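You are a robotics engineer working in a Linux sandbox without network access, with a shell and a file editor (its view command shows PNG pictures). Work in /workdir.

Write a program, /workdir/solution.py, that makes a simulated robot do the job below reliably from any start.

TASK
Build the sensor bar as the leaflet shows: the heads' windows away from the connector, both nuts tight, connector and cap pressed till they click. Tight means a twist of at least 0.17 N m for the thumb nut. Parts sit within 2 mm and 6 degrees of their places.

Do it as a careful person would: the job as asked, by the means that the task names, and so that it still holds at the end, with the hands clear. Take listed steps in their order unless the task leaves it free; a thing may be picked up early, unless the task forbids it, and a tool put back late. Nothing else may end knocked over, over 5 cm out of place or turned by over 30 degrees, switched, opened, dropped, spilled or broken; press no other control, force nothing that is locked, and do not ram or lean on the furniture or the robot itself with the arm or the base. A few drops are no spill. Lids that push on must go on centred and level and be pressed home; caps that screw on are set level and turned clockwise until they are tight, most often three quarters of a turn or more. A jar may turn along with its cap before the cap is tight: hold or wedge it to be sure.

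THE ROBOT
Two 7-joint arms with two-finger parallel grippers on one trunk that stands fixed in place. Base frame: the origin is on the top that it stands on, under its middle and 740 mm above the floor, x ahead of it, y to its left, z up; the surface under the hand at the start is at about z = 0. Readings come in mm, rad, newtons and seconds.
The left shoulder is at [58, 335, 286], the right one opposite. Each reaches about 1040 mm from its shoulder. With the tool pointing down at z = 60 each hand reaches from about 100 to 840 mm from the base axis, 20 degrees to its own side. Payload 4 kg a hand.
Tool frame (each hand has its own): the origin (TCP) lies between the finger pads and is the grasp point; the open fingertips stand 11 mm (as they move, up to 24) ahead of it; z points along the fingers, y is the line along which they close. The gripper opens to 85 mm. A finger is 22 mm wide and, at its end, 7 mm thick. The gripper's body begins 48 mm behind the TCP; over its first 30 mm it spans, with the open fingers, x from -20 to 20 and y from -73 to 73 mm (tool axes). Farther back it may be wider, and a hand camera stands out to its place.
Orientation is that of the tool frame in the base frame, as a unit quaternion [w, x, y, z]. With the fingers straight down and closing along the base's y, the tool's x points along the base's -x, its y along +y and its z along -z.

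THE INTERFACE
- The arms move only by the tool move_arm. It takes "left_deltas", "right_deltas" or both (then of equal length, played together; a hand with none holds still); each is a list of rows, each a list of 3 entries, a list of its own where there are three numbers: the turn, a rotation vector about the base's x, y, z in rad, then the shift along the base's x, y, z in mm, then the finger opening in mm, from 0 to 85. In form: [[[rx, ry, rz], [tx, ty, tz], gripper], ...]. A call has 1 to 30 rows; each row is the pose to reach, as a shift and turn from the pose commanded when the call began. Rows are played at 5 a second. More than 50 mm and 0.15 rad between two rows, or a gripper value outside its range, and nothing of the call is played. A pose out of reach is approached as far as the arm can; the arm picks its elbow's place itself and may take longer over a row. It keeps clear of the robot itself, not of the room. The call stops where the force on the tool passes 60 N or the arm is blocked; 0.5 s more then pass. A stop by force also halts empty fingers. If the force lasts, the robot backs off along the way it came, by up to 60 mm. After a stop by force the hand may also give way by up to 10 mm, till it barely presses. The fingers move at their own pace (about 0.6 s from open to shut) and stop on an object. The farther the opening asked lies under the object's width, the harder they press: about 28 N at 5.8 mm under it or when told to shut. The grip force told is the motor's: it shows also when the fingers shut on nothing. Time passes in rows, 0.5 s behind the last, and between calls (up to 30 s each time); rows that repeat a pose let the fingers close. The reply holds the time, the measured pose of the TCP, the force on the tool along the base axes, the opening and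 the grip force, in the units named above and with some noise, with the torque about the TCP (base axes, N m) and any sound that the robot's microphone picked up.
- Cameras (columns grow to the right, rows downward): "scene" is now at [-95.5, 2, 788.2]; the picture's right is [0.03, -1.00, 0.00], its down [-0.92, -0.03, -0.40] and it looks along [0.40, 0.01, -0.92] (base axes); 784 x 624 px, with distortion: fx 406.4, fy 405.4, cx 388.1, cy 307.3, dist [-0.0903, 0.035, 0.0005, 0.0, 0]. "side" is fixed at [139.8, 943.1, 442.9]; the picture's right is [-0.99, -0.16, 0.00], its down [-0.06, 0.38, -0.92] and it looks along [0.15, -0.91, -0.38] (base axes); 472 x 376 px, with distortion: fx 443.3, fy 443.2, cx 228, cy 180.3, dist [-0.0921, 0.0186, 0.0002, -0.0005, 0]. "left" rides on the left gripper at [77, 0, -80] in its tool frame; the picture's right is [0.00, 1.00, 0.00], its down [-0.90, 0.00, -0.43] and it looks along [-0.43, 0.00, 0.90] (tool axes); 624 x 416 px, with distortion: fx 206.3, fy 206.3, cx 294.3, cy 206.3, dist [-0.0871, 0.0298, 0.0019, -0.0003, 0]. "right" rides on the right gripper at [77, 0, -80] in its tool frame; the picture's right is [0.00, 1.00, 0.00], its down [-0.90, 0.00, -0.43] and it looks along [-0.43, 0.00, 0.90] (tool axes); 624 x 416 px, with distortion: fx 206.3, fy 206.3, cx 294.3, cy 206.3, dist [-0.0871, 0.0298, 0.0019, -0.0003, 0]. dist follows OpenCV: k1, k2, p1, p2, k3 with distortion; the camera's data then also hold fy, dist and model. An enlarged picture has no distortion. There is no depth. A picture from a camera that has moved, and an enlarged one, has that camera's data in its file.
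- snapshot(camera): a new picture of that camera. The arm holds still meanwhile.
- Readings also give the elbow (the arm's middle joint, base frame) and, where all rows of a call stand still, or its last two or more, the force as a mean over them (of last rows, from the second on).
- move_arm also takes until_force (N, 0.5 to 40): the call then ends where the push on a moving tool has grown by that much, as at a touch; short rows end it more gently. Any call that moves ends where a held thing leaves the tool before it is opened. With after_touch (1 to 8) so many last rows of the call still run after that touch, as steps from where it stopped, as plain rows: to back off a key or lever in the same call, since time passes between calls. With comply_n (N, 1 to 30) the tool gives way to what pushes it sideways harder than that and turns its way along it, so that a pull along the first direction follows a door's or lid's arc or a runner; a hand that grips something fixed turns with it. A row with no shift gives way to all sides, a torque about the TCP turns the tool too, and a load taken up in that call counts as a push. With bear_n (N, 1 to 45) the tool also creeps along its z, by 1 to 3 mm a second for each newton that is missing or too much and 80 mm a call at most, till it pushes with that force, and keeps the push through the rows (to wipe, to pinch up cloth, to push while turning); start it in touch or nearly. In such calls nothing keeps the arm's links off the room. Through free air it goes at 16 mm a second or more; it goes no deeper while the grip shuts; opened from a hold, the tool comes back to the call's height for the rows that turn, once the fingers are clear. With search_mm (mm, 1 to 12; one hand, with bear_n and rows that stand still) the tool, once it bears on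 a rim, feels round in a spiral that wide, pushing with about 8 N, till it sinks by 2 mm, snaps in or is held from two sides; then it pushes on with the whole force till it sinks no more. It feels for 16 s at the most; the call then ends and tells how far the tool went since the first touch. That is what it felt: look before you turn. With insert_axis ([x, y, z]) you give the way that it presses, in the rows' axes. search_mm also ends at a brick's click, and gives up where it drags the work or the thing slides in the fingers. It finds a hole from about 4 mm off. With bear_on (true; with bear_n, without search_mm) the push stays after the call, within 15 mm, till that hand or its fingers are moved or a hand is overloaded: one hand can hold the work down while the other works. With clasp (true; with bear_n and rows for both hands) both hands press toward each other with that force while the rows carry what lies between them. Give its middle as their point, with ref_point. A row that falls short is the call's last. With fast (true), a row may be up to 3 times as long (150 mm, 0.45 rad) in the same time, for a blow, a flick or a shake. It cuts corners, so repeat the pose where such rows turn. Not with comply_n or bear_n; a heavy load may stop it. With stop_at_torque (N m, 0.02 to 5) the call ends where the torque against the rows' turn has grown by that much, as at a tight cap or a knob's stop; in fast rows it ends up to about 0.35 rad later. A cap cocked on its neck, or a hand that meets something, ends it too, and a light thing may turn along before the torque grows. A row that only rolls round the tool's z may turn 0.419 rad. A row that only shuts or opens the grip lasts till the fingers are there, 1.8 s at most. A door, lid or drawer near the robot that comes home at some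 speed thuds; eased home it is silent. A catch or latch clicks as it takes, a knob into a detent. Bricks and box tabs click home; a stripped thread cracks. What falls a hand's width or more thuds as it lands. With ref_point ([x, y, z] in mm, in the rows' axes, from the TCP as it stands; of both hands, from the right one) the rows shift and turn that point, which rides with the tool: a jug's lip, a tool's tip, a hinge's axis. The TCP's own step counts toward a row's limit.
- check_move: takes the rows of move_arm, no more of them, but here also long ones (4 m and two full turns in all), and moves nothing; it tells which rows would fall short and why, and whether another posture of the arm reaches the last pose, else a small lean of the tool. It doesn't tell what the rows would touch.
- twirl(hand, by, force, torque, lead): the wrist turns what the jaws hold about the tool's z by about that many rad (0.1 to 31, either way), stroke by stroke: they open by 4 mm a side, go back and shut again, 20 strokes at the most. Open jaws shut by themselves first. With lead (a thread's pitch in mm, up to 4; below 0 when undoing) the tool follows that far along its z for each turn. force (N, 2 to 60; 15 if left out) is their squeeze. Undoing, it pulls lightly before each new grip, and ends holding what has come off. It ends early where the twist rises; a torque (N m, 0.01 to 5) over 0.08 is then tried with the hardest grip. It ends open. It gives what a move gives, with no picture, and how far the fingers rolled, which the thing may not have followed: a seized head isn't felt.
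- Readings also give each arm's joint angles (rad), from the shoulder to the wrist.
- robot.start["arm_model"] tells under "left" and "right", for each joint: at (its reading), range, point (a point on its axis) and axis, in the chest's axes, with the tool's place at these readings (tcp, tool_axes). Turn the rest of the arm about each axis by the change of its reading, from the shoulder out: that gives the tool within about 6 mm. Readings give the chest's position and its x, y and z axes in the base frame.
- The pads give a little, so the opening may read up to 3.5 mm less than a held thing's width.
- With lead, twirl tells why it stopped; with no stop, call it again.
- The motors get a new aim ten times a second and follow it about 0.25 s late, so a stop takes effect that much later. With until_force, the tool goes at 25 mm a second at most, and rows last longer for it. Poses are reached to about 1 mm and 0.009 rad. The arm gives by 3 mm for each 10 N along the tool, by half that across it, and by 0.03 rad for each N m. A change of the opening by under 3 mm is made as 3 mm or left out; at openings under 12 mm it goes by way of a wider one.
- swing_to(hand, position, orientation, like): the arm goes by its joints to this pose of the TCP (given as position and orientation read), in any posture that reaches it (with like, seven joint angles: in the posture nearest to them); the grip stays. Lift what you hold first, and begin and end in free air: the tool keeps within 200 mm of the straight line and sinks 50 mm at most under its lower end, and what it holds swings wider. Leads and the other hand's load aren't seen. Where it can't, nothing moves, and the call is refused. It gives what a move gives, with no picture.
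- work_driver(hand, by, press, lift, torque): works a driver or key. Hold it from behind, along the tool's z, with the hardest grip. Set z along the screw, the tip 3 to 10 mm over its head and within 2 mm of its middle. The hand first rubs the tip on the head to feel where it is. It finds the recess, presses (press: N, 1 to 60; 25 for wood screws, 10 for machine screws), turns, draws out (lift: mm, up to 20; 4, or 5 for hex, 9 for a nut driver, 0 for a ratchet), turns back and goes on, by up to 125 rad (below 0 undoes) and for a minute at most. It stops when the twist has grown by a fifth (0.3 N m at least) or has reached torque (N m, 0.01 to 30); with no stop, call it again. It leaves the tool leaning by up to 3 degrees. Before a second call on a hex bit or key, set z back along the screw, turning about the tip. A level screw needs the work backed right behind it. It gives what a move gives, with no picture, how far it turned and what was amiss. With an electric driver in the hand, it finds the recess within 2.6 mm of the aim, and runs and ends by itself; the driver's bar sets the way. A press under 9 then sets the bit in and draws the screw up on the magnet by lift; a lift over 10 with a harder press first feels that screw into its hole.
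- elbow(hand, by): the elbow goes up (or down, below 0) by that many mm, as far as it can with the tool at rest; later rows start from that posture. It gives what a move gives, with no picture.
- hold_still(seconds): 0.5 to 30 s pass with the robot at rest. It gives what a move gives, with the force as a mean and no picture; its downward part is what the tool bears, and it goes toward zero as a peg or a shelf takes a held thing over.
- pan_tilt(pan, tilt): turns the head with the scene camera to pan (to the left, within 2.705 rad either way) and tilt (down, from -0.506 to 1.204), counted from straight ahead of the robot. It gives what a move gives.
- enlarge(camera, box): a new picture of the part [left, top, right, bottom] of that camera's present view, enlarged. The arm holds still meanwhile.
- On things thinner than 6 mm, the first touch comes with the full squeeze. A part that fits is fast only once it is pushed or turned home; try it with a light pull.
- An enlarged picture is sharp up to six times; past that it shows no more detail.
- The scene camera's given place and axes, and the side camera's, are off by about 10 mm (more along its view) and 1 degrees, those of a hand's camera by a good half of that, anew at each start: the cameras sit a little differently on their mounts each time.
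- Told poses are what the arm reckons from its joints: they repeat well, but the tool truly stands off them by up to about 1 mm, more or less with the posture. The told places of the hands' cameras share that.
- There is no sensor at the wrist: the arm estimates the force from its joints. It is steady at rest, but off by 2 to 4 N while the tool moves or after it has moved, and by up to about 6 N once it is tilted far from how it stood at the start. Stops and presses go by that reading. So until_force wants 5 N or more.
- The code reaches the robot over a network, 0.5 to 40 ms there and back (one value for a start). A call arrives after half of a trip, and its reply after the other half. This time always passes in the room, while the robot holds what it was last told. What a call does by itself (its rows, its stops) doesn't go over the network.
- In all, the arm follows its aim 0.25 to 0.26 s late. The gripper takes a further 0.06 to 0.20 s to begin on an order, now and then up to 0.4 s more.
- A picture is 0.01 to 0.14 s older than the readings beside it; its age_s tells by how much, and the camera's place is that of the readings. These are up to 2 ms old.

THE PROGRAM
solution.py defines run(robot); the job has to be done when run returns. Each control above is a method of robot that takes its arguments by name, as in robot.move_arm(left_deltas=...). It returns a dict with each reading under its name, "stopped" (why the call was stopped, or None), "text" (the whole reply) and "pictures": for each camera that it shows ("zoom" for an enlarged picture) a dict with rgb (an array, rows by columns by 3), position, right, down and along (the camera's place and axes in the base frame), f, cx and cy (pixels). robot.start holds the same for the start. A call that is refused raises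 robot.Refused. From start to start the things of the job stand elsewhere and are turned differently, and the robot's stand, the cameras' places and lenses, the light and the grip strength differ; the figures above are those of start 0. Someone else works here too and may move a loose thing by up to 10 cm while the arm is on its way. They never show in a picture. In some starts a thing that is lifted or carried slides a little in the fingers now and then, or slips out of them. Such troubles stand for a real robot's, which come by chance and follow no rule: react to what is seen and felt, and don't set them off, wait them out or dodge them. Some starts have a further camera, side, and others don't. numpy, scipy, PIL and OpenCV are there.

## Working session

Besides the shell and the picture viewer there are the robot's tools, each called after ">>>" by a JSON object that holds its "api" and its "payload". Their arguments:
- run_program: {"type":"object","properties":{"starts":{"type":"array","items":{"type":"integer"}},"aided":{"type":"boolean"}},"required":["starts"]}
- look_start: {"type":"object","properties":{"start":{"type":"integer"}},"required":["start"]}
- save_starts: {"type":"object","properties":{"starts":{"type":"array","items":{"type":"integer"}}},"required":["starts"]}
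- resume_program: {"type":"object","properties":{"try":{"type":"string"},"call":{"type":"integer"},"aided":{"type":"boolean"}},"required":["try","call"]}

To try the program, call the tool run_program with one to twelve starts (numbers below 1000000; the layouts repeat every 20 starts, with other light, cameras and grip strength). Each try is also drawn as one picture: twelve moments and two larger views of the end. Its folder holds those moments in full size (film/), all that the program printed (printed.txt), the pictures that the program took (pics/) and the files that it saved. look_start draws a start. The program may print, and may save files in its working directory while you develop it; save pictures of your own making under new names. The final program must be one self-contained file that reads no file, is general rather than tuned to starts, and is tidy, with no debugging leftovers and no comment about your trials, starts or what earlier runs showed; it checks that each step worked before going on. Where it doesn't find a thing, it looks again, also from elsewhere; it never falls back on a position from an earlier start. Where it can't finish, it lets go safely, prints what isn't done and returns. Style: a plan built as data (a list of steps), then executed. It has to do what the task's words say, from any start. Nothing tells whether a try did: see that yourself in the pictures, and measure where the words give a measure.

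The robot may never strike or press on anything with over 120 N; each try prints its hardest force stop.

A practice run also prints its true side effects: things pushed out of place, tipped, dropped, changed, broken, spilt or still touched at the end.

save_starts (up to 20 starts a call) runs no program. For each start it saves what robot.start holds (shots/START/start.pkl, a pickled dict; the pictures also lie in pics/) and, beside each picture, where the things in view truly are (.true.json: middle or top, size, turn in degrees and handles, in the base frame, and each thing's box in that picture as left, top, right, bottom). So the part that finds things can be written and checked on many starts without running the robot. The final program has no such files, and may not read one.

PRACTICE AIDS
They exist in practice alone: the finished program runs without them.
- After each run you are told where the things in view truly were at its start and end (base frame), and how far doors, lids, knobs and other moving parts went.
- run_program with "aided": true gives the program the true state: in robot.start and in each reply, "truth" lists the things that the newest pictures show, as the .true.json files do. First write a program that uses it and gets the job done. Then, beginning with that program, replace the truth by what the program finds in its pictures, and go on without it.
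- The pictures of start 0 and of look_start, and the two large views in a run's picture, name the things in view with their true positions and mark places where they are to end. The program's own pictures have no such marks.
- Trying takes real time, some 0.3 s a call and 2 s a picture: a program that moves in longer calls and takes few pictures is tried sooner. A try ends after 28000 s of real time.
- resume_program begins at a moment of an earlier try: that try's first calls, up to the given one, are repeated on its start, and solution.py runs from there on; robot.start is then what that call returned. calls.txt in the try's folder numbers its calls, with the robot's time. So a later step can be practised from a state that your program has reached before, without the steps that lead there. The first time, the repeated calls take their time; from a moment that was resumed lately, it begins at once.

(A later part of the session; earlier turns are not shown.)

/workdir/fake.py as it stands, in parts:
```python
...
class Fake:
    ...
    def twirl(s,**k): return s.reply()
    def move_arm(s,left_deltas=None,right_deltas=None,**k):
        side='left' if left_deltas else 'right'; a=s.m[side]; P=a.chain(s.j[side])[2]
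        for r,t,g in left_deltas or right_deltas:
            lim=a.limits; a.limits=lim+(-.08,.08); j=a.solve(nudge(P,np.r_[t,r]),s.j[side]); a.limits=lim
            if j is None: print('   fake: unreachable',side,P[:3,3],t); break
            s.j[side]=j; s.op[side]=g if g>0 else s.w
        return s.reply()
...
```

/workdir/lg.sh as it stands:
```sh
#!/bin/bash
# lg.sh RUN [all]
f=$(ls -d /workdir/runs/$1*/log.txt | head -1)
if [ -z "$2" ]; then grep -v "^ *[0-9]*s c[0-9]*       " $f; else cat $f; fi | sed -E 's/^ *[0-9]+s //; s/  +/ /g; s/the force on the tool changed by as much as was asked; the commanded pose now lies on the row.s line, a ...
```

```bash
cd /workdir; ./lg.sh 024 all | sed -n '/STEP 12/,$p' | grep -vE "swing_to|bears_out|refine|update|search " | grep -v "^c[0-9]* twirl stopped\|^c[0-9]* twirl [a-z]* [a-z{]" | cut -c1-170 | head -120; grep -h "twirl" runs/024_start1/log.txt | grep -v "c[0-9]*       " | sed -E 's/\| (left|right|chest|head)[ _][^|]*//g' | cut -c1-700
```

```text
c527 STEP 12 nut
c531 move_arm left [232.8 111. 108.5] F [ 0.6 0.5 -0.1] op 33.6 t 882.2 
c534 move_arm left {'until_force': 12} [213.5 92. 61.3] F [-0.8 2.9 1. ] op 33.6 t 887.8 
c536 move_arm left {'until_force': 8} [213.5 91.7 48.6] F [-0.3 1.4 1.7] op 33.6 t 889.3 
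c537 move_arm left {'until_force': 8} [213.6 92.1 26.5] F [1.2 0.5 1.6] op 33.6 t 891.2 
c538 move_arm left [213.5 92.1 26.4] F [1.2 0.6 1.6] op 24.1 t 892.6 
c539 move_arm left [213. 92.3 41.5] F [ 1. 1.7 -0.5] op 24.1 t 893.7 
c539 take nut left [214.07 92.35 26.06] yaw 52.5 tilt 180.0 w 24.0 op 34.0 cost -6.3
c540 move_arm left [213.3 91.6 93. ] F [ 0.4 2.5 -0.6] op 24.1 t 895.4 
c543 fit 26 measure_load score 0.55 sup 0.57 [0.17 0.12 0.26] [-0.72 -0. 0. ]
c543 measure_load [ -0.38 0.17 -25.74] yaw 0.0 tilt 0.5
c544 move_arm left {'until_force': 8} [315.6 147.3 97.6] F [ 1.1 -0.1 -0.6] op 24.1 t 899.1 
c546 fit 27 measure_load score 0.52 sup 0.54 [0.15 0.1 0.18] [-0.56 -0. -0. ]
c546 measure_load [ -0.36 0.15 -25.82] yaw 0.0 tilt 0.4
c546 fit 28 measure_bar score 0.62 sup 0.58 [-0.13 -0.29 0.67] [ 0.08 -0.01 0.15]
c547 move_arm left [315.5 147.5 98.7] F [ 0.6 0.3 -1.1] op 24.1 t 900.8 
c548 move_arm left {'until_force': 8} [315.9 146.6 90.8] F [-0.5 1.9 -0.5] op 24.1 t 902.1 
c549 move_arm left {'until_force': 8} [315.5 146.7 84.7] F [-1.2 2.5 3.4] op 24.1 t 903.7 
c549 put_in nut over goal [ 0.02 -0.12 5.41]
c550 twirl clock: 967.0 | left_position: [315.8, 148.4, 78.7] | left_orientation: [0.004, 0.344, 0.939, -0.002] | left_force: [-0.5, 1.4, 1.9] | left_mean force: [-0.7, 1
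c551 twirl clock: 1026.7 | left_position: [315.6, 148.4, 76.7] | left_orientation: [0.0, -0.368, 0.93, -0.001] | left_force: [-0.1, 2.7, 0.5] | left_mean force: [-0.15, 2
c552 twirl clock: 1092.7 | left_position: [315.3, 148.5, 79.0] | left_orientation: [-0.003, 0.344, 0.939, 0.0] | left_force: [0.1, 1.8, 3.3] | left_mean force: [0.23, 1.8
c553 move_arm left [315.3 148.5 79. ] F [0.1 1.9 3.3] op 34.8 t 1094.0 
c554 move_arm left [315.4 148.6 109.3] F [0. 1.6 0.9] op 34.8 t 1095.5 
c555 move_arm left [315.5 148.4 169.3] F [0.9 0.1 1.9] op 34.8 t 1096.6 
c557 fit 29 measure_bar score 0.66 sup 1.10 [-0.43 0.88 -0.54] [ 0.16 -0.03 -0.07]
c557 fit 30 sits score 0.81 sup 1.03 [-0.02 -0.05 -0.94] [-0.6 0.67 -2.2 ]
c557 == saved 13
c557 STEP 13 nut
c561 move_arm left [415.3 76.7 108.8] F [0.3 0.4 1.6] op 34.8 t 1102.8 
c564 move_arm left {'until_force': 12} [435.9 58.3 62.1] F [0.2 2.3 0.2] op 34.8 t 1107.4 
c566 move_arm left {'until_force': 8} [436.6 58.7 48.8] F [ 0.9 -1.2 0.5] op 34.8 t 1108.8 
c567 move_arm left {'until_force': 8} [436.2 58.4 26.6] F [0.7 0.2 3.4] op 34.8 t 1110.8 
c568 move_arm left [436.2 58.4 26.6] F [0.7 0.2 3.4] op 24.1 t 1111.9 
c569 move_arm left [436.1 58.6 41.7] F [0.3 0.7 1.7] op 24.1 t 1113.0 
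c569 take nut left [436.41 58.08 26.12] yaw 141.5 tilt 179.9 w 24.0 op 34.0 cost -6.3
c570 move_arm left [436.5 58.8 42.9] F [0.6 1.1 1.4] op 24.1 t 1114.1 
c574 fit 37 measure_load score 0.48 sup 0.49 [-0.05 0.04 0.61] [ 0.28 0. -0. ]
c574 measure_load [ -0.02 0.05 -25.42] yaw -0.0 tilt 0.4
c575 move_arm left {'until_force': 8} [315.2 -15.6 97.1] F [0.6 1. 0.6] op 24.1 t 1123.7 
c577 fit 38 measure_load score 0.47 sup 0.48 [-0.04 0.07 0.57] [0.16 0. 0. ]
c577 measure_load [ 0. 0.04 -25.45] yaw -0.0 tilt 0.3
c577 fit 39 measure_bar score 0.57 sup 0.60 [ 0.79 -0.31 0.6 ] [-0.05 -0.27 0.06]
c578 move_arm left [315.4 -15.8 98.2] F [0.7 0.9 0.4] op 24.1 t 1125.2 
c579 move_arm left {'until_force': 8} [315.7 -16.3 89.7] F [0.5 1. 0.4] op 24.1 t 1126.5 
c580 move_arm left {'until_force': 8} [315.6 -16.2 85.3] F [0.7 1.7 0.7] op 23.5 t 1128.0 stopped in row 4 (left hand): TOUCH stopped in row 4 (left hand): TOUCH
c580 put_in nut over goal [-0.3 0.04 6.41]
c581 twirl clock: 1189.1 | left_position: [316.1, -16.8, 81.4] | left_orientation: [0.002, 0.706, 0.708, -0.004] | left_force: [0.4, 1.2, 0.1] | left_mean force: [0.34, 1
c582 twirl clock: 1260.6 | left_position: [315.6, -15.8, 78.5] | left_orientation: [0.004, 0.709, 0.705, 0.0] | left_force: [0.5, 0.7, 0.4] | left_mean force: [0.63, 0.58
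c583 twirl clock: 1313.3 | left_position: [315.7, -16.2, 81.9] | left_orientation: [-0.003, -0.528, 0.849, -0.005] | left_force: [2.1, 2.5, 0.5] | left_mean force: [2.13,
c584 move_arm left [315.6 -16.2 81.9] F [2.1 2.5 0.5] op 34.5 t 1314.7 
c585 move_arm left [315.6 -15.4 112. ] F [2.5 1.4 1.5] op 34.5 t 1316.2 
c586 move_arm left [315.5 -16.4 172. ] F [1.4 1.9 1.2] op 34.5 t 1317.3 
c588 fit 40 measure_bar score 0.72 sup 1.15 [ 0.11 0.31 -0.59] [ 0. -0.04 -0.12]
c588 fit 41 sits score 0.77 sup 1.03 [0.55 0.04 0.02] [-1. -1.62 0.35]
c588 == saved 14
c588 STEP 14 cap
c597 move_arm right [ 466.1 -260.5 109.3] F [ 2.7 1. -0.5] op 26.7 t 1336.4 
c600 move_arm right {'until_force': 12} [ 447. -239.6 60.7] F [-0.2 0.1 0.1] op 26.7 t 1340.9 
c602 move_arm right {'until_force': 8} [ 447.3 -240. 47.4] F [ 1.4 1.7 -0.4] op 26.7 t 1342.4 
c603 move_arm right {'until_force': 8} [ 447.5 -239.9 25.2] F [ 0.7 0.1 -0.2] op 26.7 t 1344.3 
c604 move_arm right [ 447.5 -239.9 25.2] F [ 0.7 0.1 -0.2] op 16.8 t 1345.7 
c605 move_arm right [ 447. -240. 40.5] F [ 1.3 0.5 -1.3] op 16.8 t 1346.8 
c605 take cap right [ 445.35 -239.64 26.38] yaw -43.0 tilt 180.0 w 17.0 op 27.0 cost -6.4
c606 move_arm right [ 447.2 -239.9 46.2] F [ 0. -1.2 -0.9] op 16.8 t 1347.9 
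c610 fit 48 measure_load score 0.91 sup 0.71 [-0.19 0.78 -0.39] [-0.37 -0. 0.01]
c610 measure_load [ 1.23 0.18 -26.73] yaw -0.0 tilt 0.6
c611 move_arm right {'until_force': 8} [316.1 -47.4 78.5] F [ 0.1 1.6 -0.9] op 16.8 t 1356.2 
c613 fit 49 measure_load score 0.78 sup 0.62 [-0.22 0.55 -0.06] [-0.04 0. 0. ]
c613 measure_load [ 1. 0.22 -26.41] yaw -0.0 tilt 0.2
c613 fit 50 measure_bar score 0.62 sup 0.54 [-0.47 0.55 0.03] [ 0.11 -0.25 0.11]
c614 move_arm right [315.8 -46.7 77.5] F [ 0.7 0.2 -0.5] op 16.8 t 1357.8 
c615 move_arm right {'until_force': 8} [316. -46.3 69.9] F [0.5 1.7 1.9] op 16.8 t 1359.0 
c616 move_arm right {'until_force': 8} [315.4 -46.2 59.1] F [ 1.1 0.8 -0.7] op 16.8 t 1360.9 
c616 put_in cap over goal [-0.49 0.21 4.96]
c617 HEARD ['heard: snap']
c617 move_arm right {'bear_n': 18} [315.8 -45.3 55.9] F [-2. -1.6 17.8] op 16.8 t 1361.8 heard: snap
c618 move_arm right [315.7 -45.3 56. ] F [0.8 2.2 3.3] op 16.8 t 1362.8 
c619 move_arm right [315.5 -46.5 54.9] F [1.2 0.6 1.1] op 26.7 t 1363.9 
c620 move_arm right [315.6 -46.5 84.9] F [ 0.6 -0.4 -0.5] op 26.7 t 1365.4 
c621 move_arm right [316.5 -47. 145.5] F [0.8 2.1 0. ] op 26.7 t 1366.5 
c623 fit 51 measure_bar score 0.60 sup 0.80 [ 0.38 -0.07 0.36] [ 0.12 -0.61 -0.18]
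c623 fit 52 sits score 0.96 sup 1.42 [-0.04 0.59 1.26] [-0.26 0.63 -1. ]
c623 == saved 15
 218s c550 twirl clock: 967.0 | fingers rolled: 17.977 | strokes: 6
 321s c551 twirl clock: 1026.7 | fingers rolled: 7.959 | strokes: 5
 460s c552 twirl clock: 1092.7 | fingers rolled: 11.222 | strokes: 6 | stopped: the twist at the wrist rose to the torque asked for
 551s c581 twirl clock: 1189.1 | fingers rolled: 15.708 | strokes: 6
 652s c582 twirl clock: 1260.6 | fingers rolled: 15.708 | strokes: 6
 734s c583 twirl clock: 1313.3 | fingers rolled: 6.51 | strokes: 5 | stopped: the twist at the wrist rose to the torque asked for
```

View /workdir/runs/024_start1/film.png

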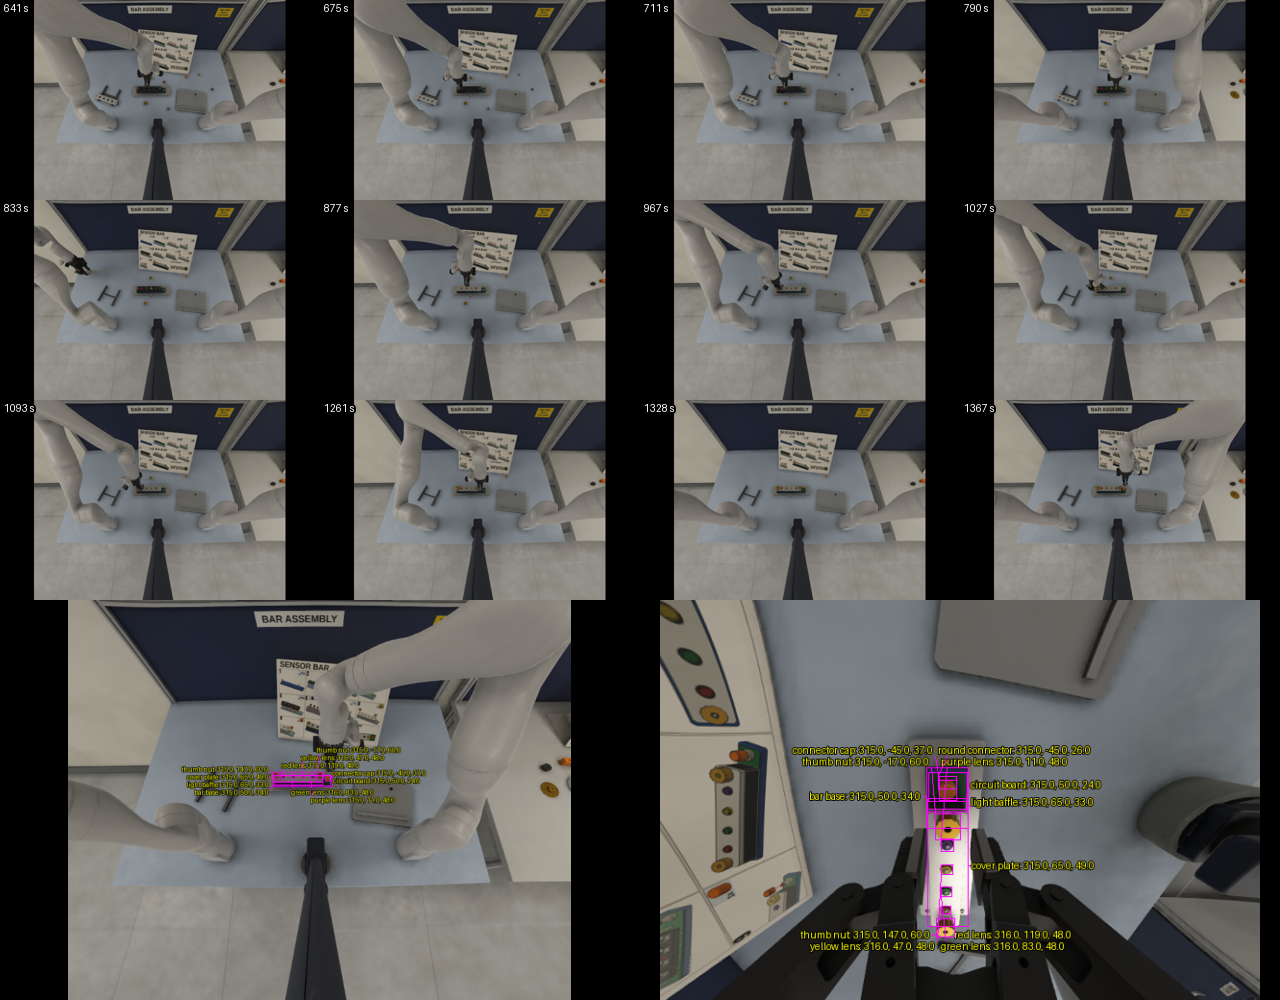

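```bash
cd /workdir; for d in runs/010_* runs/011_*; do echo $d $(ls -lt --time-style=+%T $d/pics | awk 'NR==2{a=$6} END{print $6, a}') $(stat -c %y $d/film.png | cut -c12-19); done; grep -h "twirl clock" runs/024_start1/log.txt | sed -E 's/\| (right|chest|head)[ _][^|]*//g' | sed -n '2,3p' | cut -c1-900; ./lg.sh 024 all | sed -n '/STEP 11/,/STEP 12/p' | grep -vE "bears_out|refine|update|search " | cut -c1-130
```

```text
runs/010_start40 00:00:00 00:00:00 00:00:00
runs/010_start41 00:00:00 00:00:00 00:00:00
runs/010_start42 00:00:00 00:00:00 00:00:00
runs/010_start43 00:00:00 00:00:00 00:00:00
runs/010_start44 00:00:00 00:00:00 00:00:00
runs/010_start45 00:00:00 00:00:00 00:00:00
runs/010_start46 00:00:00 00:00:00 00:00:00
runs/010_start47 00:00:00 00:00:00 00:00:00
runs/010_start48 00:00:00 00:00:00 00:00:00
runs/010_start49 00:00:00 00:00:00 00:00:00
runs/011_start50 00:00:00 00:00:00 00:00:00
runs/011_start51 00:00:00 00:00:00 00:00:00
runs/011_start52 00:00:00 00:00:00 00:00:00
runs/011_start53 00:00:00 00:00:00 00:00:00
runs/011_start54 00:00:00 00:00:00 00:00:00
runs/011_start55 00:00:00 00:00:00 00:00:00
runs/011_start56 00:00:00 00:00:00 00:00:00
runs/011_start57 00:00:00 00:00:00 00:00:00
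runs/011_start58 00:00:00 00:00:00 00:00:00
runs/011_start59 00:00:00 00:00:00 00:00:00
 321s c551 twirl clock: 1026.7 | left_position: [315.6, 148.4, 76.7] | left_orientation: [0.0, -0.368, 0.93, -0.001] | left_force: [-0.1, 2.7, 0.5] | left_mean force: [-0.15, 2.66, 0.59] | left_moment: [-0.38, -0.08, 0.0] | left_opening: 55.1 | left_grasp_force: 0.1 | left_joint angles: [0.094, 0.539, -0.693, 2.239, 0.653, 0.567, 1.101] | left_elbow: [272.8, 317.0, 648.8] | fingers rolled: 7.959 | strokes: 5
 460s c552 twirl clock: 1092.7 | left_position: [315.3, 148.5, 79.0] | left_orientation: [-0.003, 0.344, 0.939, 0.0] | left_force: [0.1, 1.8, 3.3] | left_mean force: [0.23, 1.88, 3.26] | left_moment: [-0.34, -0.16, 0.0] | left_opening: 55.7 | left_grasp_force: 0.0 | left_joint angles: [-0.131, 0.721, -1.082, 2.225, 0.953, 0.794, 2.239] | left_elbow: [330.0, 375.0, 606.0] | fingers rolled: 11.222 | strokes: 6 | stopped: the twist at the wrist rose to the torque asked for
c469 STEP 11 cover
c470 swing_to right [ 473. -244.2 179.6] F [1.6 2. 0.5] op 22.9 t 799.4 
c471 swing_to right [ 422.4 -534.3 197.6] F [1.2 1.9 2.1] op 22.9 t 801.9 
c472 swing_to right [ 197. -716.7 216. ] F [ 0.4 1. -1. ] op 22.9 t 804.5 
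c473 swing_to right [ -88.3 -704.6 233.6] F [0.6 0.8 0. ] op 22.9 t 806.9 
c474 swing_to left [154.6 630.8 209.1] F [1.4 1.9 0.6] op 22.9 t 809.7 
c475 swing_to left [244.1 452. 178.7] F [-0.4 1.9 0.8] op 22.3 t 812.4 
c478 move_arm left [244.1 452.4 178.6] F [-1. 2.5 0.4] op 50.8 t 814.6 
c479 swing_to left [248.6 403.6 141.5] F [-0.4 1.1 1.4] op 50.5 t 816.8 
c481 move_arm left {'until_force': 12} [247.7 404.1 71.5] F [1.3 0.4 2.1] op 50.5 t 820.4 
c483 move_arm left {'until_force': 8} [246.9 401.6 58.9] F [1.3 2.1 1.8] op 50.5 t 821.9 
c484 move_arm left {'until_force': 8} [245. 395.8 37.9] F [0.8 0.5 3. ] op 50.5 t 823.9 
c485 move_arm left [244.9 395.9 37.9] F [0.6 0.8 2.3] op 40.0 t 825.0 
c486 move_arm left [244.9 395.9 53.1] F [ 0.5 1.1 -0.4] op 40.0 t 826.1 
c486 take cover left [245.56 395.19 37.6 ] yaw 70.5 tilt 165.0 w 40.0 op 50.0 cost -0.6
c487 move_arm left [244.4 395.7 100.8] F [-0.6 0.7 -0.7] op 40.0 t 828.4 
c488 swing_to left [323.2 445.7 100.6] F [-0.9 1.6 -1.4] op 40.0 t 829.8 
c489 swing_to left [391.8 497.6 95.8] F [-1.1 0.7 -0.7] op 40.0 t 831.1 
c490 swing_to left [450. 550.2 96.5] F [ 0. 0.9 -0.4] op 40.0 t 832.5 
c491 fit 7 measure_load score 0.80 sup 0.73 [-0.22 -0.49 -0.25] [-0.06 -0.05 -0.18]
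c491 measure_load [ -0.62 -0.22 -26.37] yaw 179.8 tilt 15.0
c492 move_arm left {'until_force': 8} [449.8 550.5 35.5] F [-0.6 0.4 0.7] op 40.0 t 835.8 
c493 move_arm left {'until_force': 5} [450. 550.6 26.3] F [0.6 1.1 3.1] op 40.0 t 837.7 
c494 move_arm left [449.8 550.5 25.1] F [-0.1 1.3 1.5] op 49.6 t 838.8 
c495 move_arm left [450.3 558.4 54.2] F [-0.3 1.8 -0.4] op 49.6 t 840.4 
c496 move_arm left [449.5 558.7 114.6] F [-1.6 0.2 1.9] op 49.6 t 841.7 
c497 swing_to left [449.9 607. 166.7] F [0.1 0.7 0.3] op 49.6 t 843.2 
c500 move_arm left [449.9 606.9 166.4] F [0.1 0.8 0.2] op 49.6 t 844.6 
c501 swing_to left [450.1 544.2 128.4] F [2.3 2.2 0.2] op 49.6 t 845.9 
c503 move_arm left {'until_force': 12} [449.2 544.7 59. ] F [0.6 1.6 1.9] op 49.6 t 849.4 
c505 move_arm left {'until_force': 8} [449.1 544.9 46.7] F [ 0.7 0.8 -0.2] op 49.6 t 851.0 
c506 move_arm left {'until_force': 8} [449.7 545.2 24.8] F [1. 1.6 0.5] op 49.6 t 853.0 
c507 move_arm left [449.8 545.1 24.9] F [0.9 1.3 1.2] op 40.0 t 854.6 
c508 move_arm left [449.3 544.8 39.5] F [ 0.6 1.6 -0.1] op 40.0 t 855.7 
c508 take cover left [449.96 544.34 23.52] yaw 89.9 tilt 180.0 w 40.0 op 50.0 cost -5.4
c509 move_arm left [449.4 544.8 48.8] F [ 0.4 1.6 -2.2] op 40.0 t 856.9 
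c510 swing_to left [483.2 443.1 48.8] F [ 0.8 1.7 -1.1] op 40.0 t 858.3 
c511 swing_to left [491.6 338.4 48.3] F [0.4 1.6 0.2] op 40.0 t 859.7 
c512 swing_to left [474. 237.6 53.7] F [0.2 1.6 0.4] op 40.0 t 861.2 
c513 swing_to left [432.6 144.4 84.3] F [1.5 0.6 0. ] op 40.0 t 862.6 
c514 swing_to left [371.8 66.4 88.9] F [-0.7 0.8 -2. ] op 40.0 t 864.0 
c516 fit 14 measure_load score 0.78 sup 0.67 [-0.09 -0.01 0.45] [ 0.13 -0.05 0.22]
c516 measure_load [ 0.2 -0.09 -23.54] yaw -179.8 tilt 0.1
c516 fit 15 measure_bar score 0.54 sup 0.63 [ 0.37 -0.06 -0.83] [ 0.05 -0.39 0.12]
c517 move_arm left {'until_force': 8} [316.2 66. 95.4] F [ 0.1 1.9 -1.8] op 40.0 t 867.6 
c519 fit 16 measure_load score 0.72 sup 0.70 [ 0.06 -0.32 -0.57] [-0.21 -0.41 -0.02]
c519 measure_load [ 0.52 -0.03 -24.1 ] yaw -179.8 tilt 0.5
c519 fit 17 measure_bar score 0.95 sup 0.79 [-0.59 0.12 0.26] [-0.02 -0. -0.23]
c520 move_arm left [316.4 66. 95.7] F [ 0.2 0.8 -1.1] op 40.0 t 869.1 
c521 move_arm left {'until_force': 8} [315.7 65.9 87.9] F [0.2 2.7 0.1] op 40.0 t 870.2 
c522 move_arm left {'until_force': 8} [315.9 65.8 69.4] F [-0.4 0.9 4.1] op 40.0 t 873.0 
c522 put_in cover over goal [ 0.01 -0.4 0.29]
c523 move_arm left [316. 65.7 68.1] F [-0.2 1.1 0.2] op 49.6 t 874.1 
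c524 move_arm left [315.5 66. 98. ] F [-0.9 0.2 0.5] op 49.6 t 875.4 
c525 move_arm left [315.6 65.9 157.9] F [-0.6 0.9 1.4] op 49.6 t 876.6 
c527 fit 18 measure_bar score 0.80 sup 0.86 [ 0.06 -0.46 -0.12] [-0.11 0.01 -0.06]
c527 fit 19 sits score 0.71 sup 0.60 [-0.21 -0.1 -0.77] [-1.21 0.45 -0.2 ]
c527 == saved 12
c527 STEP 12 nut
```

```bash
cd /workdir; cat > solution.py <<'EOF'
import numpy as np
def run(robot):
    def mv(rows, **k):
        r = robot.move_arm(left_deltas=rows, **k)
        w, x, y, z = r['left_orientation']
        print(round(r['clock'], 1), r['left_position'], 'yaw %.3f' % (2*np.arctan2(y, x)), 'M', r['left_moment'][2], 'op', r['left_opening'], r['left_grasp_force'], r['stopped'], [l for l in r['text'].split('\n') if 'heard' in l])
        return r
    mv([[[0,0,0],[0,0,3],55]]*2)
    mv([[[0,0,0],[0,0,0],0]]*2)
    for i in range(16):
        mv([[[0,0,-0.03],[0,0,0],0]]*2)
    for i in range(5):
        mv([[[0,0,-0.2],[0,0,0],0]]*3)
EOF
```

```text
(no output)
```

>>> {"api": "resume_program", "payload": {"try": "024_start1", "call": 552}}

```text
start 1: the program ran to its end; ended at 1116 s after 23 calls; force stops 0; side effects: sb nut0 is still touched; picture: runs/025_start1/film.png
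truly, at the start (base frame, mm): circuit board middle [317.0, 358.0, 17.0], turned -110.0 degrees; light baffle middle [507.0, 415.0, 12.0], turned -166.0 degrees; cover plate middle [243.0, 389.0, 16.0], turned -110.0 degrees; sensor head middle [180.0, -170.0, 24.0], turned -98.0 degrees; red lens middle [397.0, -53.0, 8.0], turned -117.0 degrees; sensor head middle [173.0, -219.0, 24.0], turned -98.0 degrees; green lens middle [169.0, -77.0, 8.0], turned 89.0 degrees; sensor head middle [165.0, -269.0, 24.0], turned -98.0 degrees; yellow lens middle [469.0, -350.0, 8.0], turned -18.0 degrees; sensor head middle [158.0, -318.0, 24.0], turned -98.0 degrees; purple lens middle [328.0, -436.0, 8.0], turned -130.0 degrees; thumb nut middle [213.0, 92.0, 7.0], turned -139.0 degrees; thumb nut middle [435.0, 57.0, 7.0], turned 10.0 degrees; round connector middle [415.0, -1.0, 10.0], turned -125.0 degrees; connector cap middle [447.0, -240.0, 7.0], turned -8.0 degrees; leaflet middle [598.0, -63.0, 133.0], turned -98.0 degrees
truly, at the end (base frame, mm): circuit board middle [314.0, 50.0, 24.0], turned -90.0 degrees; light baffle middle [315.0, 65.0, 33.0], turned -90.0 degrees; cover plate middle [315.0, 65.0, 49.0], turned -90.0 degrees; red lens middle [315.0, 119.0, 48.0], turned 109.0 degrees; green lens middle [315.0, 83.0, 48.0], turned 137.0 degrees; yellow lens middle [315.0, 47.0, 48.0], turned -64.0 degrees; purple lens middle [315.0, 11.0, 48.0], turned -35.0 degrees; thumb nut middle [315.0, 147.0, 60.0], turned -130.0 degrees; thumb nut middle [435.0, 57.0, 7.0], turned 10.0 degrees; round connector middle [315.0, -45.0, 26.0], turned -177.0 degrees; connector cap middle [447.0, -240.0, 7.0], turned -8.0 degrees; bar base middle [315.0, 50.0, 34.0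], turned -90.0 degrees; plate rest middle [281.0, 376.0, 6.0], turned -110.0 degrees; leaflet middle [598.0, -63.0, 133.0], turned -98.0 degrees; small parts rack middle [228.0, -253.0, 10.0], turned -98.0 degrees
1093.6 [315.5, 148.4, 82.1] yaw 2.437 M -0.04 op 55.7 0.0 None []
1094.9 [315.4, 148.3, 82.0] yaw 2.437 M -0.08 op 23.5 23.8 None []
1095.8 [315.4, 148.4, 82.0] yaw 2.418 M -0.06 op 23.5 23.7 None []
1096.8 [315.5, 148.3, 82.0] yaw 2.385 M 0.1 op 24.1 23.9 None []
1097.7 [315.5, 148.3, 82.0] yaw 2.353 M -0.02 op 24.1 24.3 None []
1098.6 [315.5, 148.3, 82.0] yaw 2.321 M 0.0 op 24.1 23.6 None []
1099.5 [315.5, 148.3, 82.0] yaw 2.295 M -0.02 op 24.1 23.8 None []
1100.5 [315.5, 148.3, 82.0] yaw 2.264 M 0.07 op 24.1 24.9 None []
1101.4 [315.5, 148.3, 82.0] yaw 2.235 M 0.03 op 24.1 23.3 None []
1102.3 [315.5, 148.3, 82.0] yaw 2.204 M 0.03 op 24.1 24.5 None []
1103.2 [315.5, 148.3, 82.0] yaw 2.170 M 0.05 op 23.5 23.1 None []
1104.2 [315.5, 148.3, 82.0] yaw 2.141 M 0.06 op 23.5 24.1 None []
1105.1 [315.5, 148.3, 82.0] yaw 2.115 M 0.06 op 23.5 23.7 None []
1106.0 [315.5, 148.3, 82.0] yaw 2.083 M 0.14 op 23.5 23.9 None []
1107.0 [315.5, 148.3, 82.0] yaw 2.055 M 0.1 op 23.5 23.6 None []
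1107.9 [315.5, 148.3, 82.0] yaw 2.024 M -0.08 op 23.5 24.0 None []
1108.8 [315.5, 148.4, 82.0] yaw 1.997 M 0.13 op 23.5 23.7 None []
1109.7 [315.5, 148.4, 82.0] yaw 1.965 M 0.05 op 24.1 23.9 None []
1110.9 [315.4, 148.5, 82.1] yaw 1.763 M -0.07 op 23.5 23.3 None []
1112.0 [315.7, 148.7, 82.2] yaw 1.568 M 0.16 op 24.1 23.7 None []
1113.3 [315.6, 149.2, 82.4] yaw 1.360 M -0.09 op 23.5 23.9 None []
1114.8 [315.8, 149.0, 82.6] yaw 1.165 M 0.01 op 24.1 24.2 None []
1115.9 [315.0, 148.5, 82.8] yaw 1.034 M 0.0 op 24.1 23.8 None []
```

```bash
cd /workdir; cat > solution.py <<'EOF'
import numpy as np
def run(robot):
    def show(r, tag=''):
        w, x, y, z = r['left_orientation']
        m = [robot.hold_still(seconds=0.5)['left_moment'][2] for _ in range(4)]
        t = [t for t in robot.snapshot(camera='left')['truth'] if 'nut' in t['name'] and t['centre'][2] > 30]
        print(tag, round(r['clock'], 1), r['left_position'], 'yaw %.1f' % np.degrees(2*np.arctan2(y, x)), 'M', m, 'op', r['left_opening'], r['left_grasp_force'], r['stopped'], [l for l in r['text'].split('\n') if 'heard' in l or 'rolled' in l], [(q['yaw'], q['centre'][2]) for q in t])
        return t
    def mv(rows, **k):
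        return show(robot.move_arm(left_deltas=rows, **k))
    print(mv([[[0,0,0],[0,0,2],55]]*2))
    mv([[[0,0,0],[0,0,0],0]]*2)
    for a in (-0.05,-0.1,-0.2,0.05,0.05,0.1,0.2,0.3):
        mv([[[0,0,a],[0,0,0],0]]*3)
    for tq in (0.2,0.3,0.5,0.8):
        show(robot.twirl(hand='left',by=3,force=15,torque=tq,lead=1),tq)
        robot.move_arm(left_deltas=[[[0,0,0],[0,0,-3],50]]*2)
EOF
```

```text
(no output)
```

>>> {"api": "resume_program", "payload": {"try": "024_start1", "call": 552, "aided": true}}

```text
start 1: the program ran to its end; ended at 1261 s after 88 calls; force stops 0; side effects: none; picture: runs/026_start1/film.png
truly, at the start (base frame, mm): circuit board middle [317.0, 358.0, 17.0], turned -110.0 degrees; light baffle middle [507.0, 415.0, 12.0], turned -166.0 degrees; cover plate middle [243.0, 389.0, 16.0], turned -110.0 degrees; sensor head middle [180.0, -170.0, 24.0], turned -98.0 degrees; red lens middle [397.0, -53.0, 8.0], turned -117.0 degrees; sensor head middle [173.0, -219.0, 24.0], turned -98.0 degrees; green lens middle [169.0, -77.0, 8.0], turned 89.0 degrees; sensor head middle [165.0, -269.0, 24.0], turned -98.0 degrees; yellow lens middle [469.0, -350.0, 8.0], turned -18.0 degrees; sensor head middle [158.0, -318.0, 24.0], turned -98.0 degrees; purple lens middle [328.0, -436.0, 8.0], turned -130.0 degrees; thumb nut middle [213.0, 92.0, 7.0], turned -139.0 degrees; thumb nut middle [435.0, 57.0, 7.0], turned 10.0 degrees; round connector middle [415.0, -1.0, 10.0], turned -125.0 degrees; connector cap middle [447.0, -240.0, 7.0], turned -8.0 degrees; leaflet middle [598.0, -63.0, 133.0], turned -98.0 degrees
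truly, at the end (base frame, mm): circuit board middle [315.0, 50.0, 24.0], turned -90.0 degrees; light baffle middle [315.0, 65.0, 33.0], turned -90.0 degrees; cover plate middle [315.0, 65.0, 49.0], turned -90.0 degrees; red lens middle [315.0, 119.0, 48.0], turned 109.0 degrees; green lens middle [315.0, 83.0, 48.0], turned 137.0 degrees; yellow lens middle [315.0, 47.0, 48.0], turned -64.0 degrees; purple lens middle [315.0, 11.0, 48.0], turned -35.0 degrees; thumb nut middle [315.0, 147.0, 59.0], turned -161.0 degrees; thumb nut middle [435.0, 57.0, 7.0], turned 10.0 degrees; round connector middle [315.0, -45.0, 26.0], turned -178.0 degrees; connector cap middle [447.0, -240.0, 7.0], turned -8.0 degrees; bar base middle [315.0, 50.0, 34.0], turned -90.0 degrees; plate rest middle [281.0, 376.0, 6.0], turned -110.0 degrees; leaflet middle [598.0, -63.0, 133.0], turned -98.0 degrees; small parts rack middle [228.0, -253.0, 10.0], turned -98.0 degrees
 1093.6 [315.5, 148.4, 81.1] yaw 139.7 M [-0.06, -0.06, -0.06, -0.06] op 55.7 0.0 None [] [(-126.0, 60.0)]
[{'name': 'thumb nut', 'centre': [315.0, 147.0, 60.0], 'size': [24.0, 24.0, 14.0], 'yaw': -126.0, 'tilt': 0, 'foot_top_z': [53.0, 67.0]}]
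 1099.1 [315.4, 148.4, 81.0] yaw 139.6 M [-0.05, -0.01, -0.11, -0.03] op 23.5 23.2 None [] [(-126.0, 60.0)]
 1104.3 [315.4, 148.4, 81.0] yaw 137.3 M [-0.03, -0.05, -0.05, -0.05] op 24.1 23.4 None [] [(-127.0, 60.0)]
 1109.6 [315.3, 148.5, 81.1] yaw 131.5 M [-0.06, -0.07, -0.05, -0.09] op 24.1 23.6 None [] [(-127.0, 60.0)]
 1114.9 [315.3, 148.6, 81.1] yaw 120.1 M [-0.06, -0.07, -0.03, -0.08] op 23.5 23.5 None [] [(-127.0, 60.0)]
 1120.2 [315.5, 148.4, 81.1] yaw 122.4 M [-0.02, -0.06, -0.03, 0.04] op 23.5 23.3 None [] [(-127.0, 60.0)]
 1125.4 [315.4, 148.1, 81.1] yaw 125.2 M [-0.12, -0.02, -0.07, -0.06] op 23.5 23.5 None [] [(-126.0, 60.0)]
 1130.7 [315.3, 148.3, 81.1] yaw 131.0 M [0.01, -0.05, 0.04, -0.04] op 24.1 23.7 None [] [(-126.0, 60.0)]
 1136.0 [315.4, 148.3, 81.0] yaw 142.6 M [-0.33, -0.27, -0.26, -0.32] op 23.5 23.7 None [] [(-125.0, 60.0)]
 1141.3 [315.1, 148.5, 80.7] yaw 159.8 M [-0.02, 0.02, -0.02, -0.05] op 23.5 23.8 None [] [(-114.0, 60.0)]
0.2 1171.0 [315.1, 147.9, 81.0] yaw 228.2 M [-0.18, -0.17, -0.17, -0.18] op 35.7 0.0 the twist at the wrist rose to the torque asked for ['fingers rolled: 1.815'] [(-127.0, 60.0)]
0.3 1197.4 [315.0, 148.4, 79.5] yaw 176.0 M [-0.18, -0.18, -0.17, -0.18] op 35.7 0.2 None ['fingers rolled: 3.002'] [(-129.0, 60.0)]
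0.5 1221.6 [315.9, 148.9, 79.1] yaw 124.6 M [-0.01, 0.0, 0.0, 0.0] op 35.7 0.1 None ['fingers rolled: 3.002'] [(-131.0, 60.0)]
0.8 1255.4 [315.4, 148.7, 79.5] yaw 132.2 M [-0.16, -0.15, -0.15, -0.15] op 56.0 0.1 None ['fingers rolled: 3.002'] [(-161.0, 59.0)]
```

```bash
cd /workdir; cat > solution.py <<'EOF'
import numpy as np
def run(robot):
    def show(r, tag=''):
        t = [t for t in robot.snapshot(camera='left')['truth'] if 'nut' in t['name'] and t['centre'][2] > 30]
        print(tag, round(r['clock'], 1), r['left_position'], 'op', r['left_opening'], r['stopped'], [l for l in r['text'].split('\n') if 'heard' in l or 'rolled' in l or 'strokes' in l], [(q['yaw'], q['centre'][2]) for q in t])
        return r
    r = show(robot.move_arm(left_deltas=[[[0,0,0],[0,0,2],40]]*2))
    for tq,f in ((0.1,15),(0.17,15),(0.25,15),(0.35,15),(0.5,15),(0.35,30),(0.7,15)):
        robot.move_arm(left_deltas=[[[0,0,0],[0,0,82-r['left_position'][2]],40]]*2)
        show(robot.twirl(hand='left',by=-1.5,force=50),'undo')
        r = show(robot.twirl(hand='left',by=6,force=f,torque=tq,lead=1),(tq,f))
EOF
```

```text
(no output)
```

>>> {"api": "resume_program", "payload": {"try": "024_start1", "call": 552, "aided": true}}

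```text
start 1: the program ran to its end; ended at 1395 s after 37 calls; force stops 0; side effects: none; picture: runs/027_start1/film.png
truly, at the start (base frame, mm): circuit board middle [317.0, 358.0, 17.0], turned -110.0 degrees; light baffle middle [507.0, 415.0, 12.0], turned -166.0 degrees; cover plate middle [243.0, 389.0, 16.0], turned -110.0 degrees; sensor head middle [180.0, -170.0, 24.0], turned -98.0 degrees; red lens middle [397.0, -53.0, 8.0], turned -117.0 degrees; sensor head middle [173.0, -219.0, 24.0], turned -98.0 degrees; green lens middle [169.0, -77.0, 8.0], turned 89.0 degrees; sensor head middle [165.0, -269.0, 24.0], turned -98.0 degrees; yellow lens middle [469.0, -350.0, 8.0], turned -18.0 degrees; sensor head middle [158.0, -318.0, 24.0], turned -98.0 degrees; purple lens middle [328.0, -436.0, 8.0], turned -130.0 degrees; thumb nut middle [213.0, 92.0, 7.0], turned -139.0 degrees; thumb nut middle [435.0, 57.0, 7.0], turned 10.0 degrees; round connector middle [415.0, -1.0, 10.0], turned -125.0 degrees; connector cap middle [447.0, -240.0, 7.0], turned -8.0 degrees; leaflet middle [598.0, -63.0, 133.0], turned -98.0 degrees
truly, at the end (base frame, mm): circuit board middle [315.0, 50.0, 24.0], turned -90.0 degrees; light baffle middle [315.0, 65.0, 33.0], turned -90.0 degrees; cover plate middle [315.0, 65.0, 49.0], turned -90.0 degrees; red lens middle [315.0, 119.0, 48.0], turned 108.0 degrees; green lens middle [315.0, 83.0, 48.0], turned 137.0 degrees; yellow lens middle [315.0, 47.0, 48.0], turned -64.0 degrees; purple lens middle [315.0, 11.0, 48.0], turned -35.0 degrees; thumb nut middle [315.0, 147.0, 60.0], turned -133.0 degrees; thumb nut middle [435.0, 57.0, 7.0], turned 10.0 degrees; round connector middle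 [315.0, -45.0, 26.0], turned -177.0 degrees; connector cap middle [447.0, -240.0, 7.0], turned -8.0 degrees; bar base middle [315.0, 50.0, 34.0], turned -90.0 degrees; plate rest middle [281.0, 376.0, 6.0], turned -110.0 degrees; leaflet middle [598.0, -63.0, 133.0], turned -98.0 degrees; small parts rack middle [228.0, -253.0, 10.0], turned -98.0 degrees
126.0, 60.0)]
undo 1106.2 [314.9, 148.4, 82.0] op 35.7 it turns too hard, or the strokes slip, at about 0.26 N m ['fingers rolled: -0.157', 'strokes: 2', 'stopped: it turns too hard, or the strokes slip, at about 0.26 N m'] [(-125.0, 60.0)]
(0.1, 15) 1117.2 [315.1, 148.2, 81.9] op 35.7 the twist at the wrist rose to the torque asked for ['fingers rolled: 0.0', 'strokes: 2'] [(-124.0, 60.0)]
undo 1130.3 [314.6, 148.5, 81.5] op 35.7 it turns too hard, or the strokes slip, at about 0.27 N m ['fingers rolled: -0.035', 'strokes: 2', 'stopped: it turns too hard, or the strokes slip, at about 0.27 N m'] [(-122.0, 60.0)]
(0.17, 15) 1141.4 [315.1, 148.5, 81.3] op 35.7 the twist at the wrist rose to the torque asked for ['fingers rolled: 0.017', 'strokes: 2'] [(-123.0, 60.0)]
undo 1154.8 [315.4, 148.6, 82.5] op 35.7 it turns too hard, or the strokes slip, at about 0.20 N m ['fingers rolled: -0.192', 'strokes: 2', 'stopped: it turns too hard, or the strokes slip, at about 0.20 N m'] [(-115.0, 60.0)]
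(0.25, 15) 1187.2 [315.5, 148.3, 83.1] op 35.7 the twist at the wrist rose to the torque asked for ['fingers rolled: 1.518', 'strokes: 4'] [(-126.0, 60.0)]
undo 1199.8 [315.6, 148.1, 82.2] op 35.7 it turns too hard, or the strokes slip, at about 0.30 N m ['fingers rolled: -0.14', 'strokes: 2', 'stopped: it turns too hard, or the strokes slip, at about 0.30 N m'] [(-124.0, 60.0)]
(0.35, 15) 1245.9 [316.3, 149.9, 82.8] op 36.0 None ['fingers rolled: 6.004', 'strokes: 6'] [(-130.0, 60.0)]
undo 1259.0 [315.7, 149.3, 81.7] op 35.7 it turns too hard, or the strokes slip, at about 0.28 N m ['fingers rolled: -0.14', 'strokes: 2', 'stopped: it turns too hard, or the strokes slip, at about 0.28 N m'] [(-130.0, 60.0)]
(0.5, 15) 1291.0 [315.9, 147.4, 83.1] op 35.7 None ['fingers rolled: 6.004', 'strokes: 5'] [(-131.0, 60.0)]
undo 1304.5 [316.0, 146.8, 81.8] op 36.0 it turns too hard, or the strokes slip, at about 0.24 N m ['fingers rolled: -0.314', 'strokes: 2', 'stopped: it turns too hard, or the strokes slip, at about 0.24 N m'] [(-130.0, 60.0)]
(0.35, 30) 1352.6 [315.3, 148.2, 83.3] op 36.5 None ['fingers rolled: 6.004', 'strokes: 5'] [(-134.0, 60.0)]
undo 1368.5 [315.2, 148.0, 81.4] op 35.7 None ['fingers rolled: -1.501', 'strokes: 3'] [(-132.0, 60.0)]
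(0.7, 15) 1394.5 [315.0, 147.8, 82.6] op 35.7 it turns too hard, or the strokes slip, at about 0.28 N m ['fingers rolled: 2.094', 'strokes: 4', 'stopped: it turns too hard, or the strokes slip, at about 0.28 N m'] [(-133.0, 60.0)]
```

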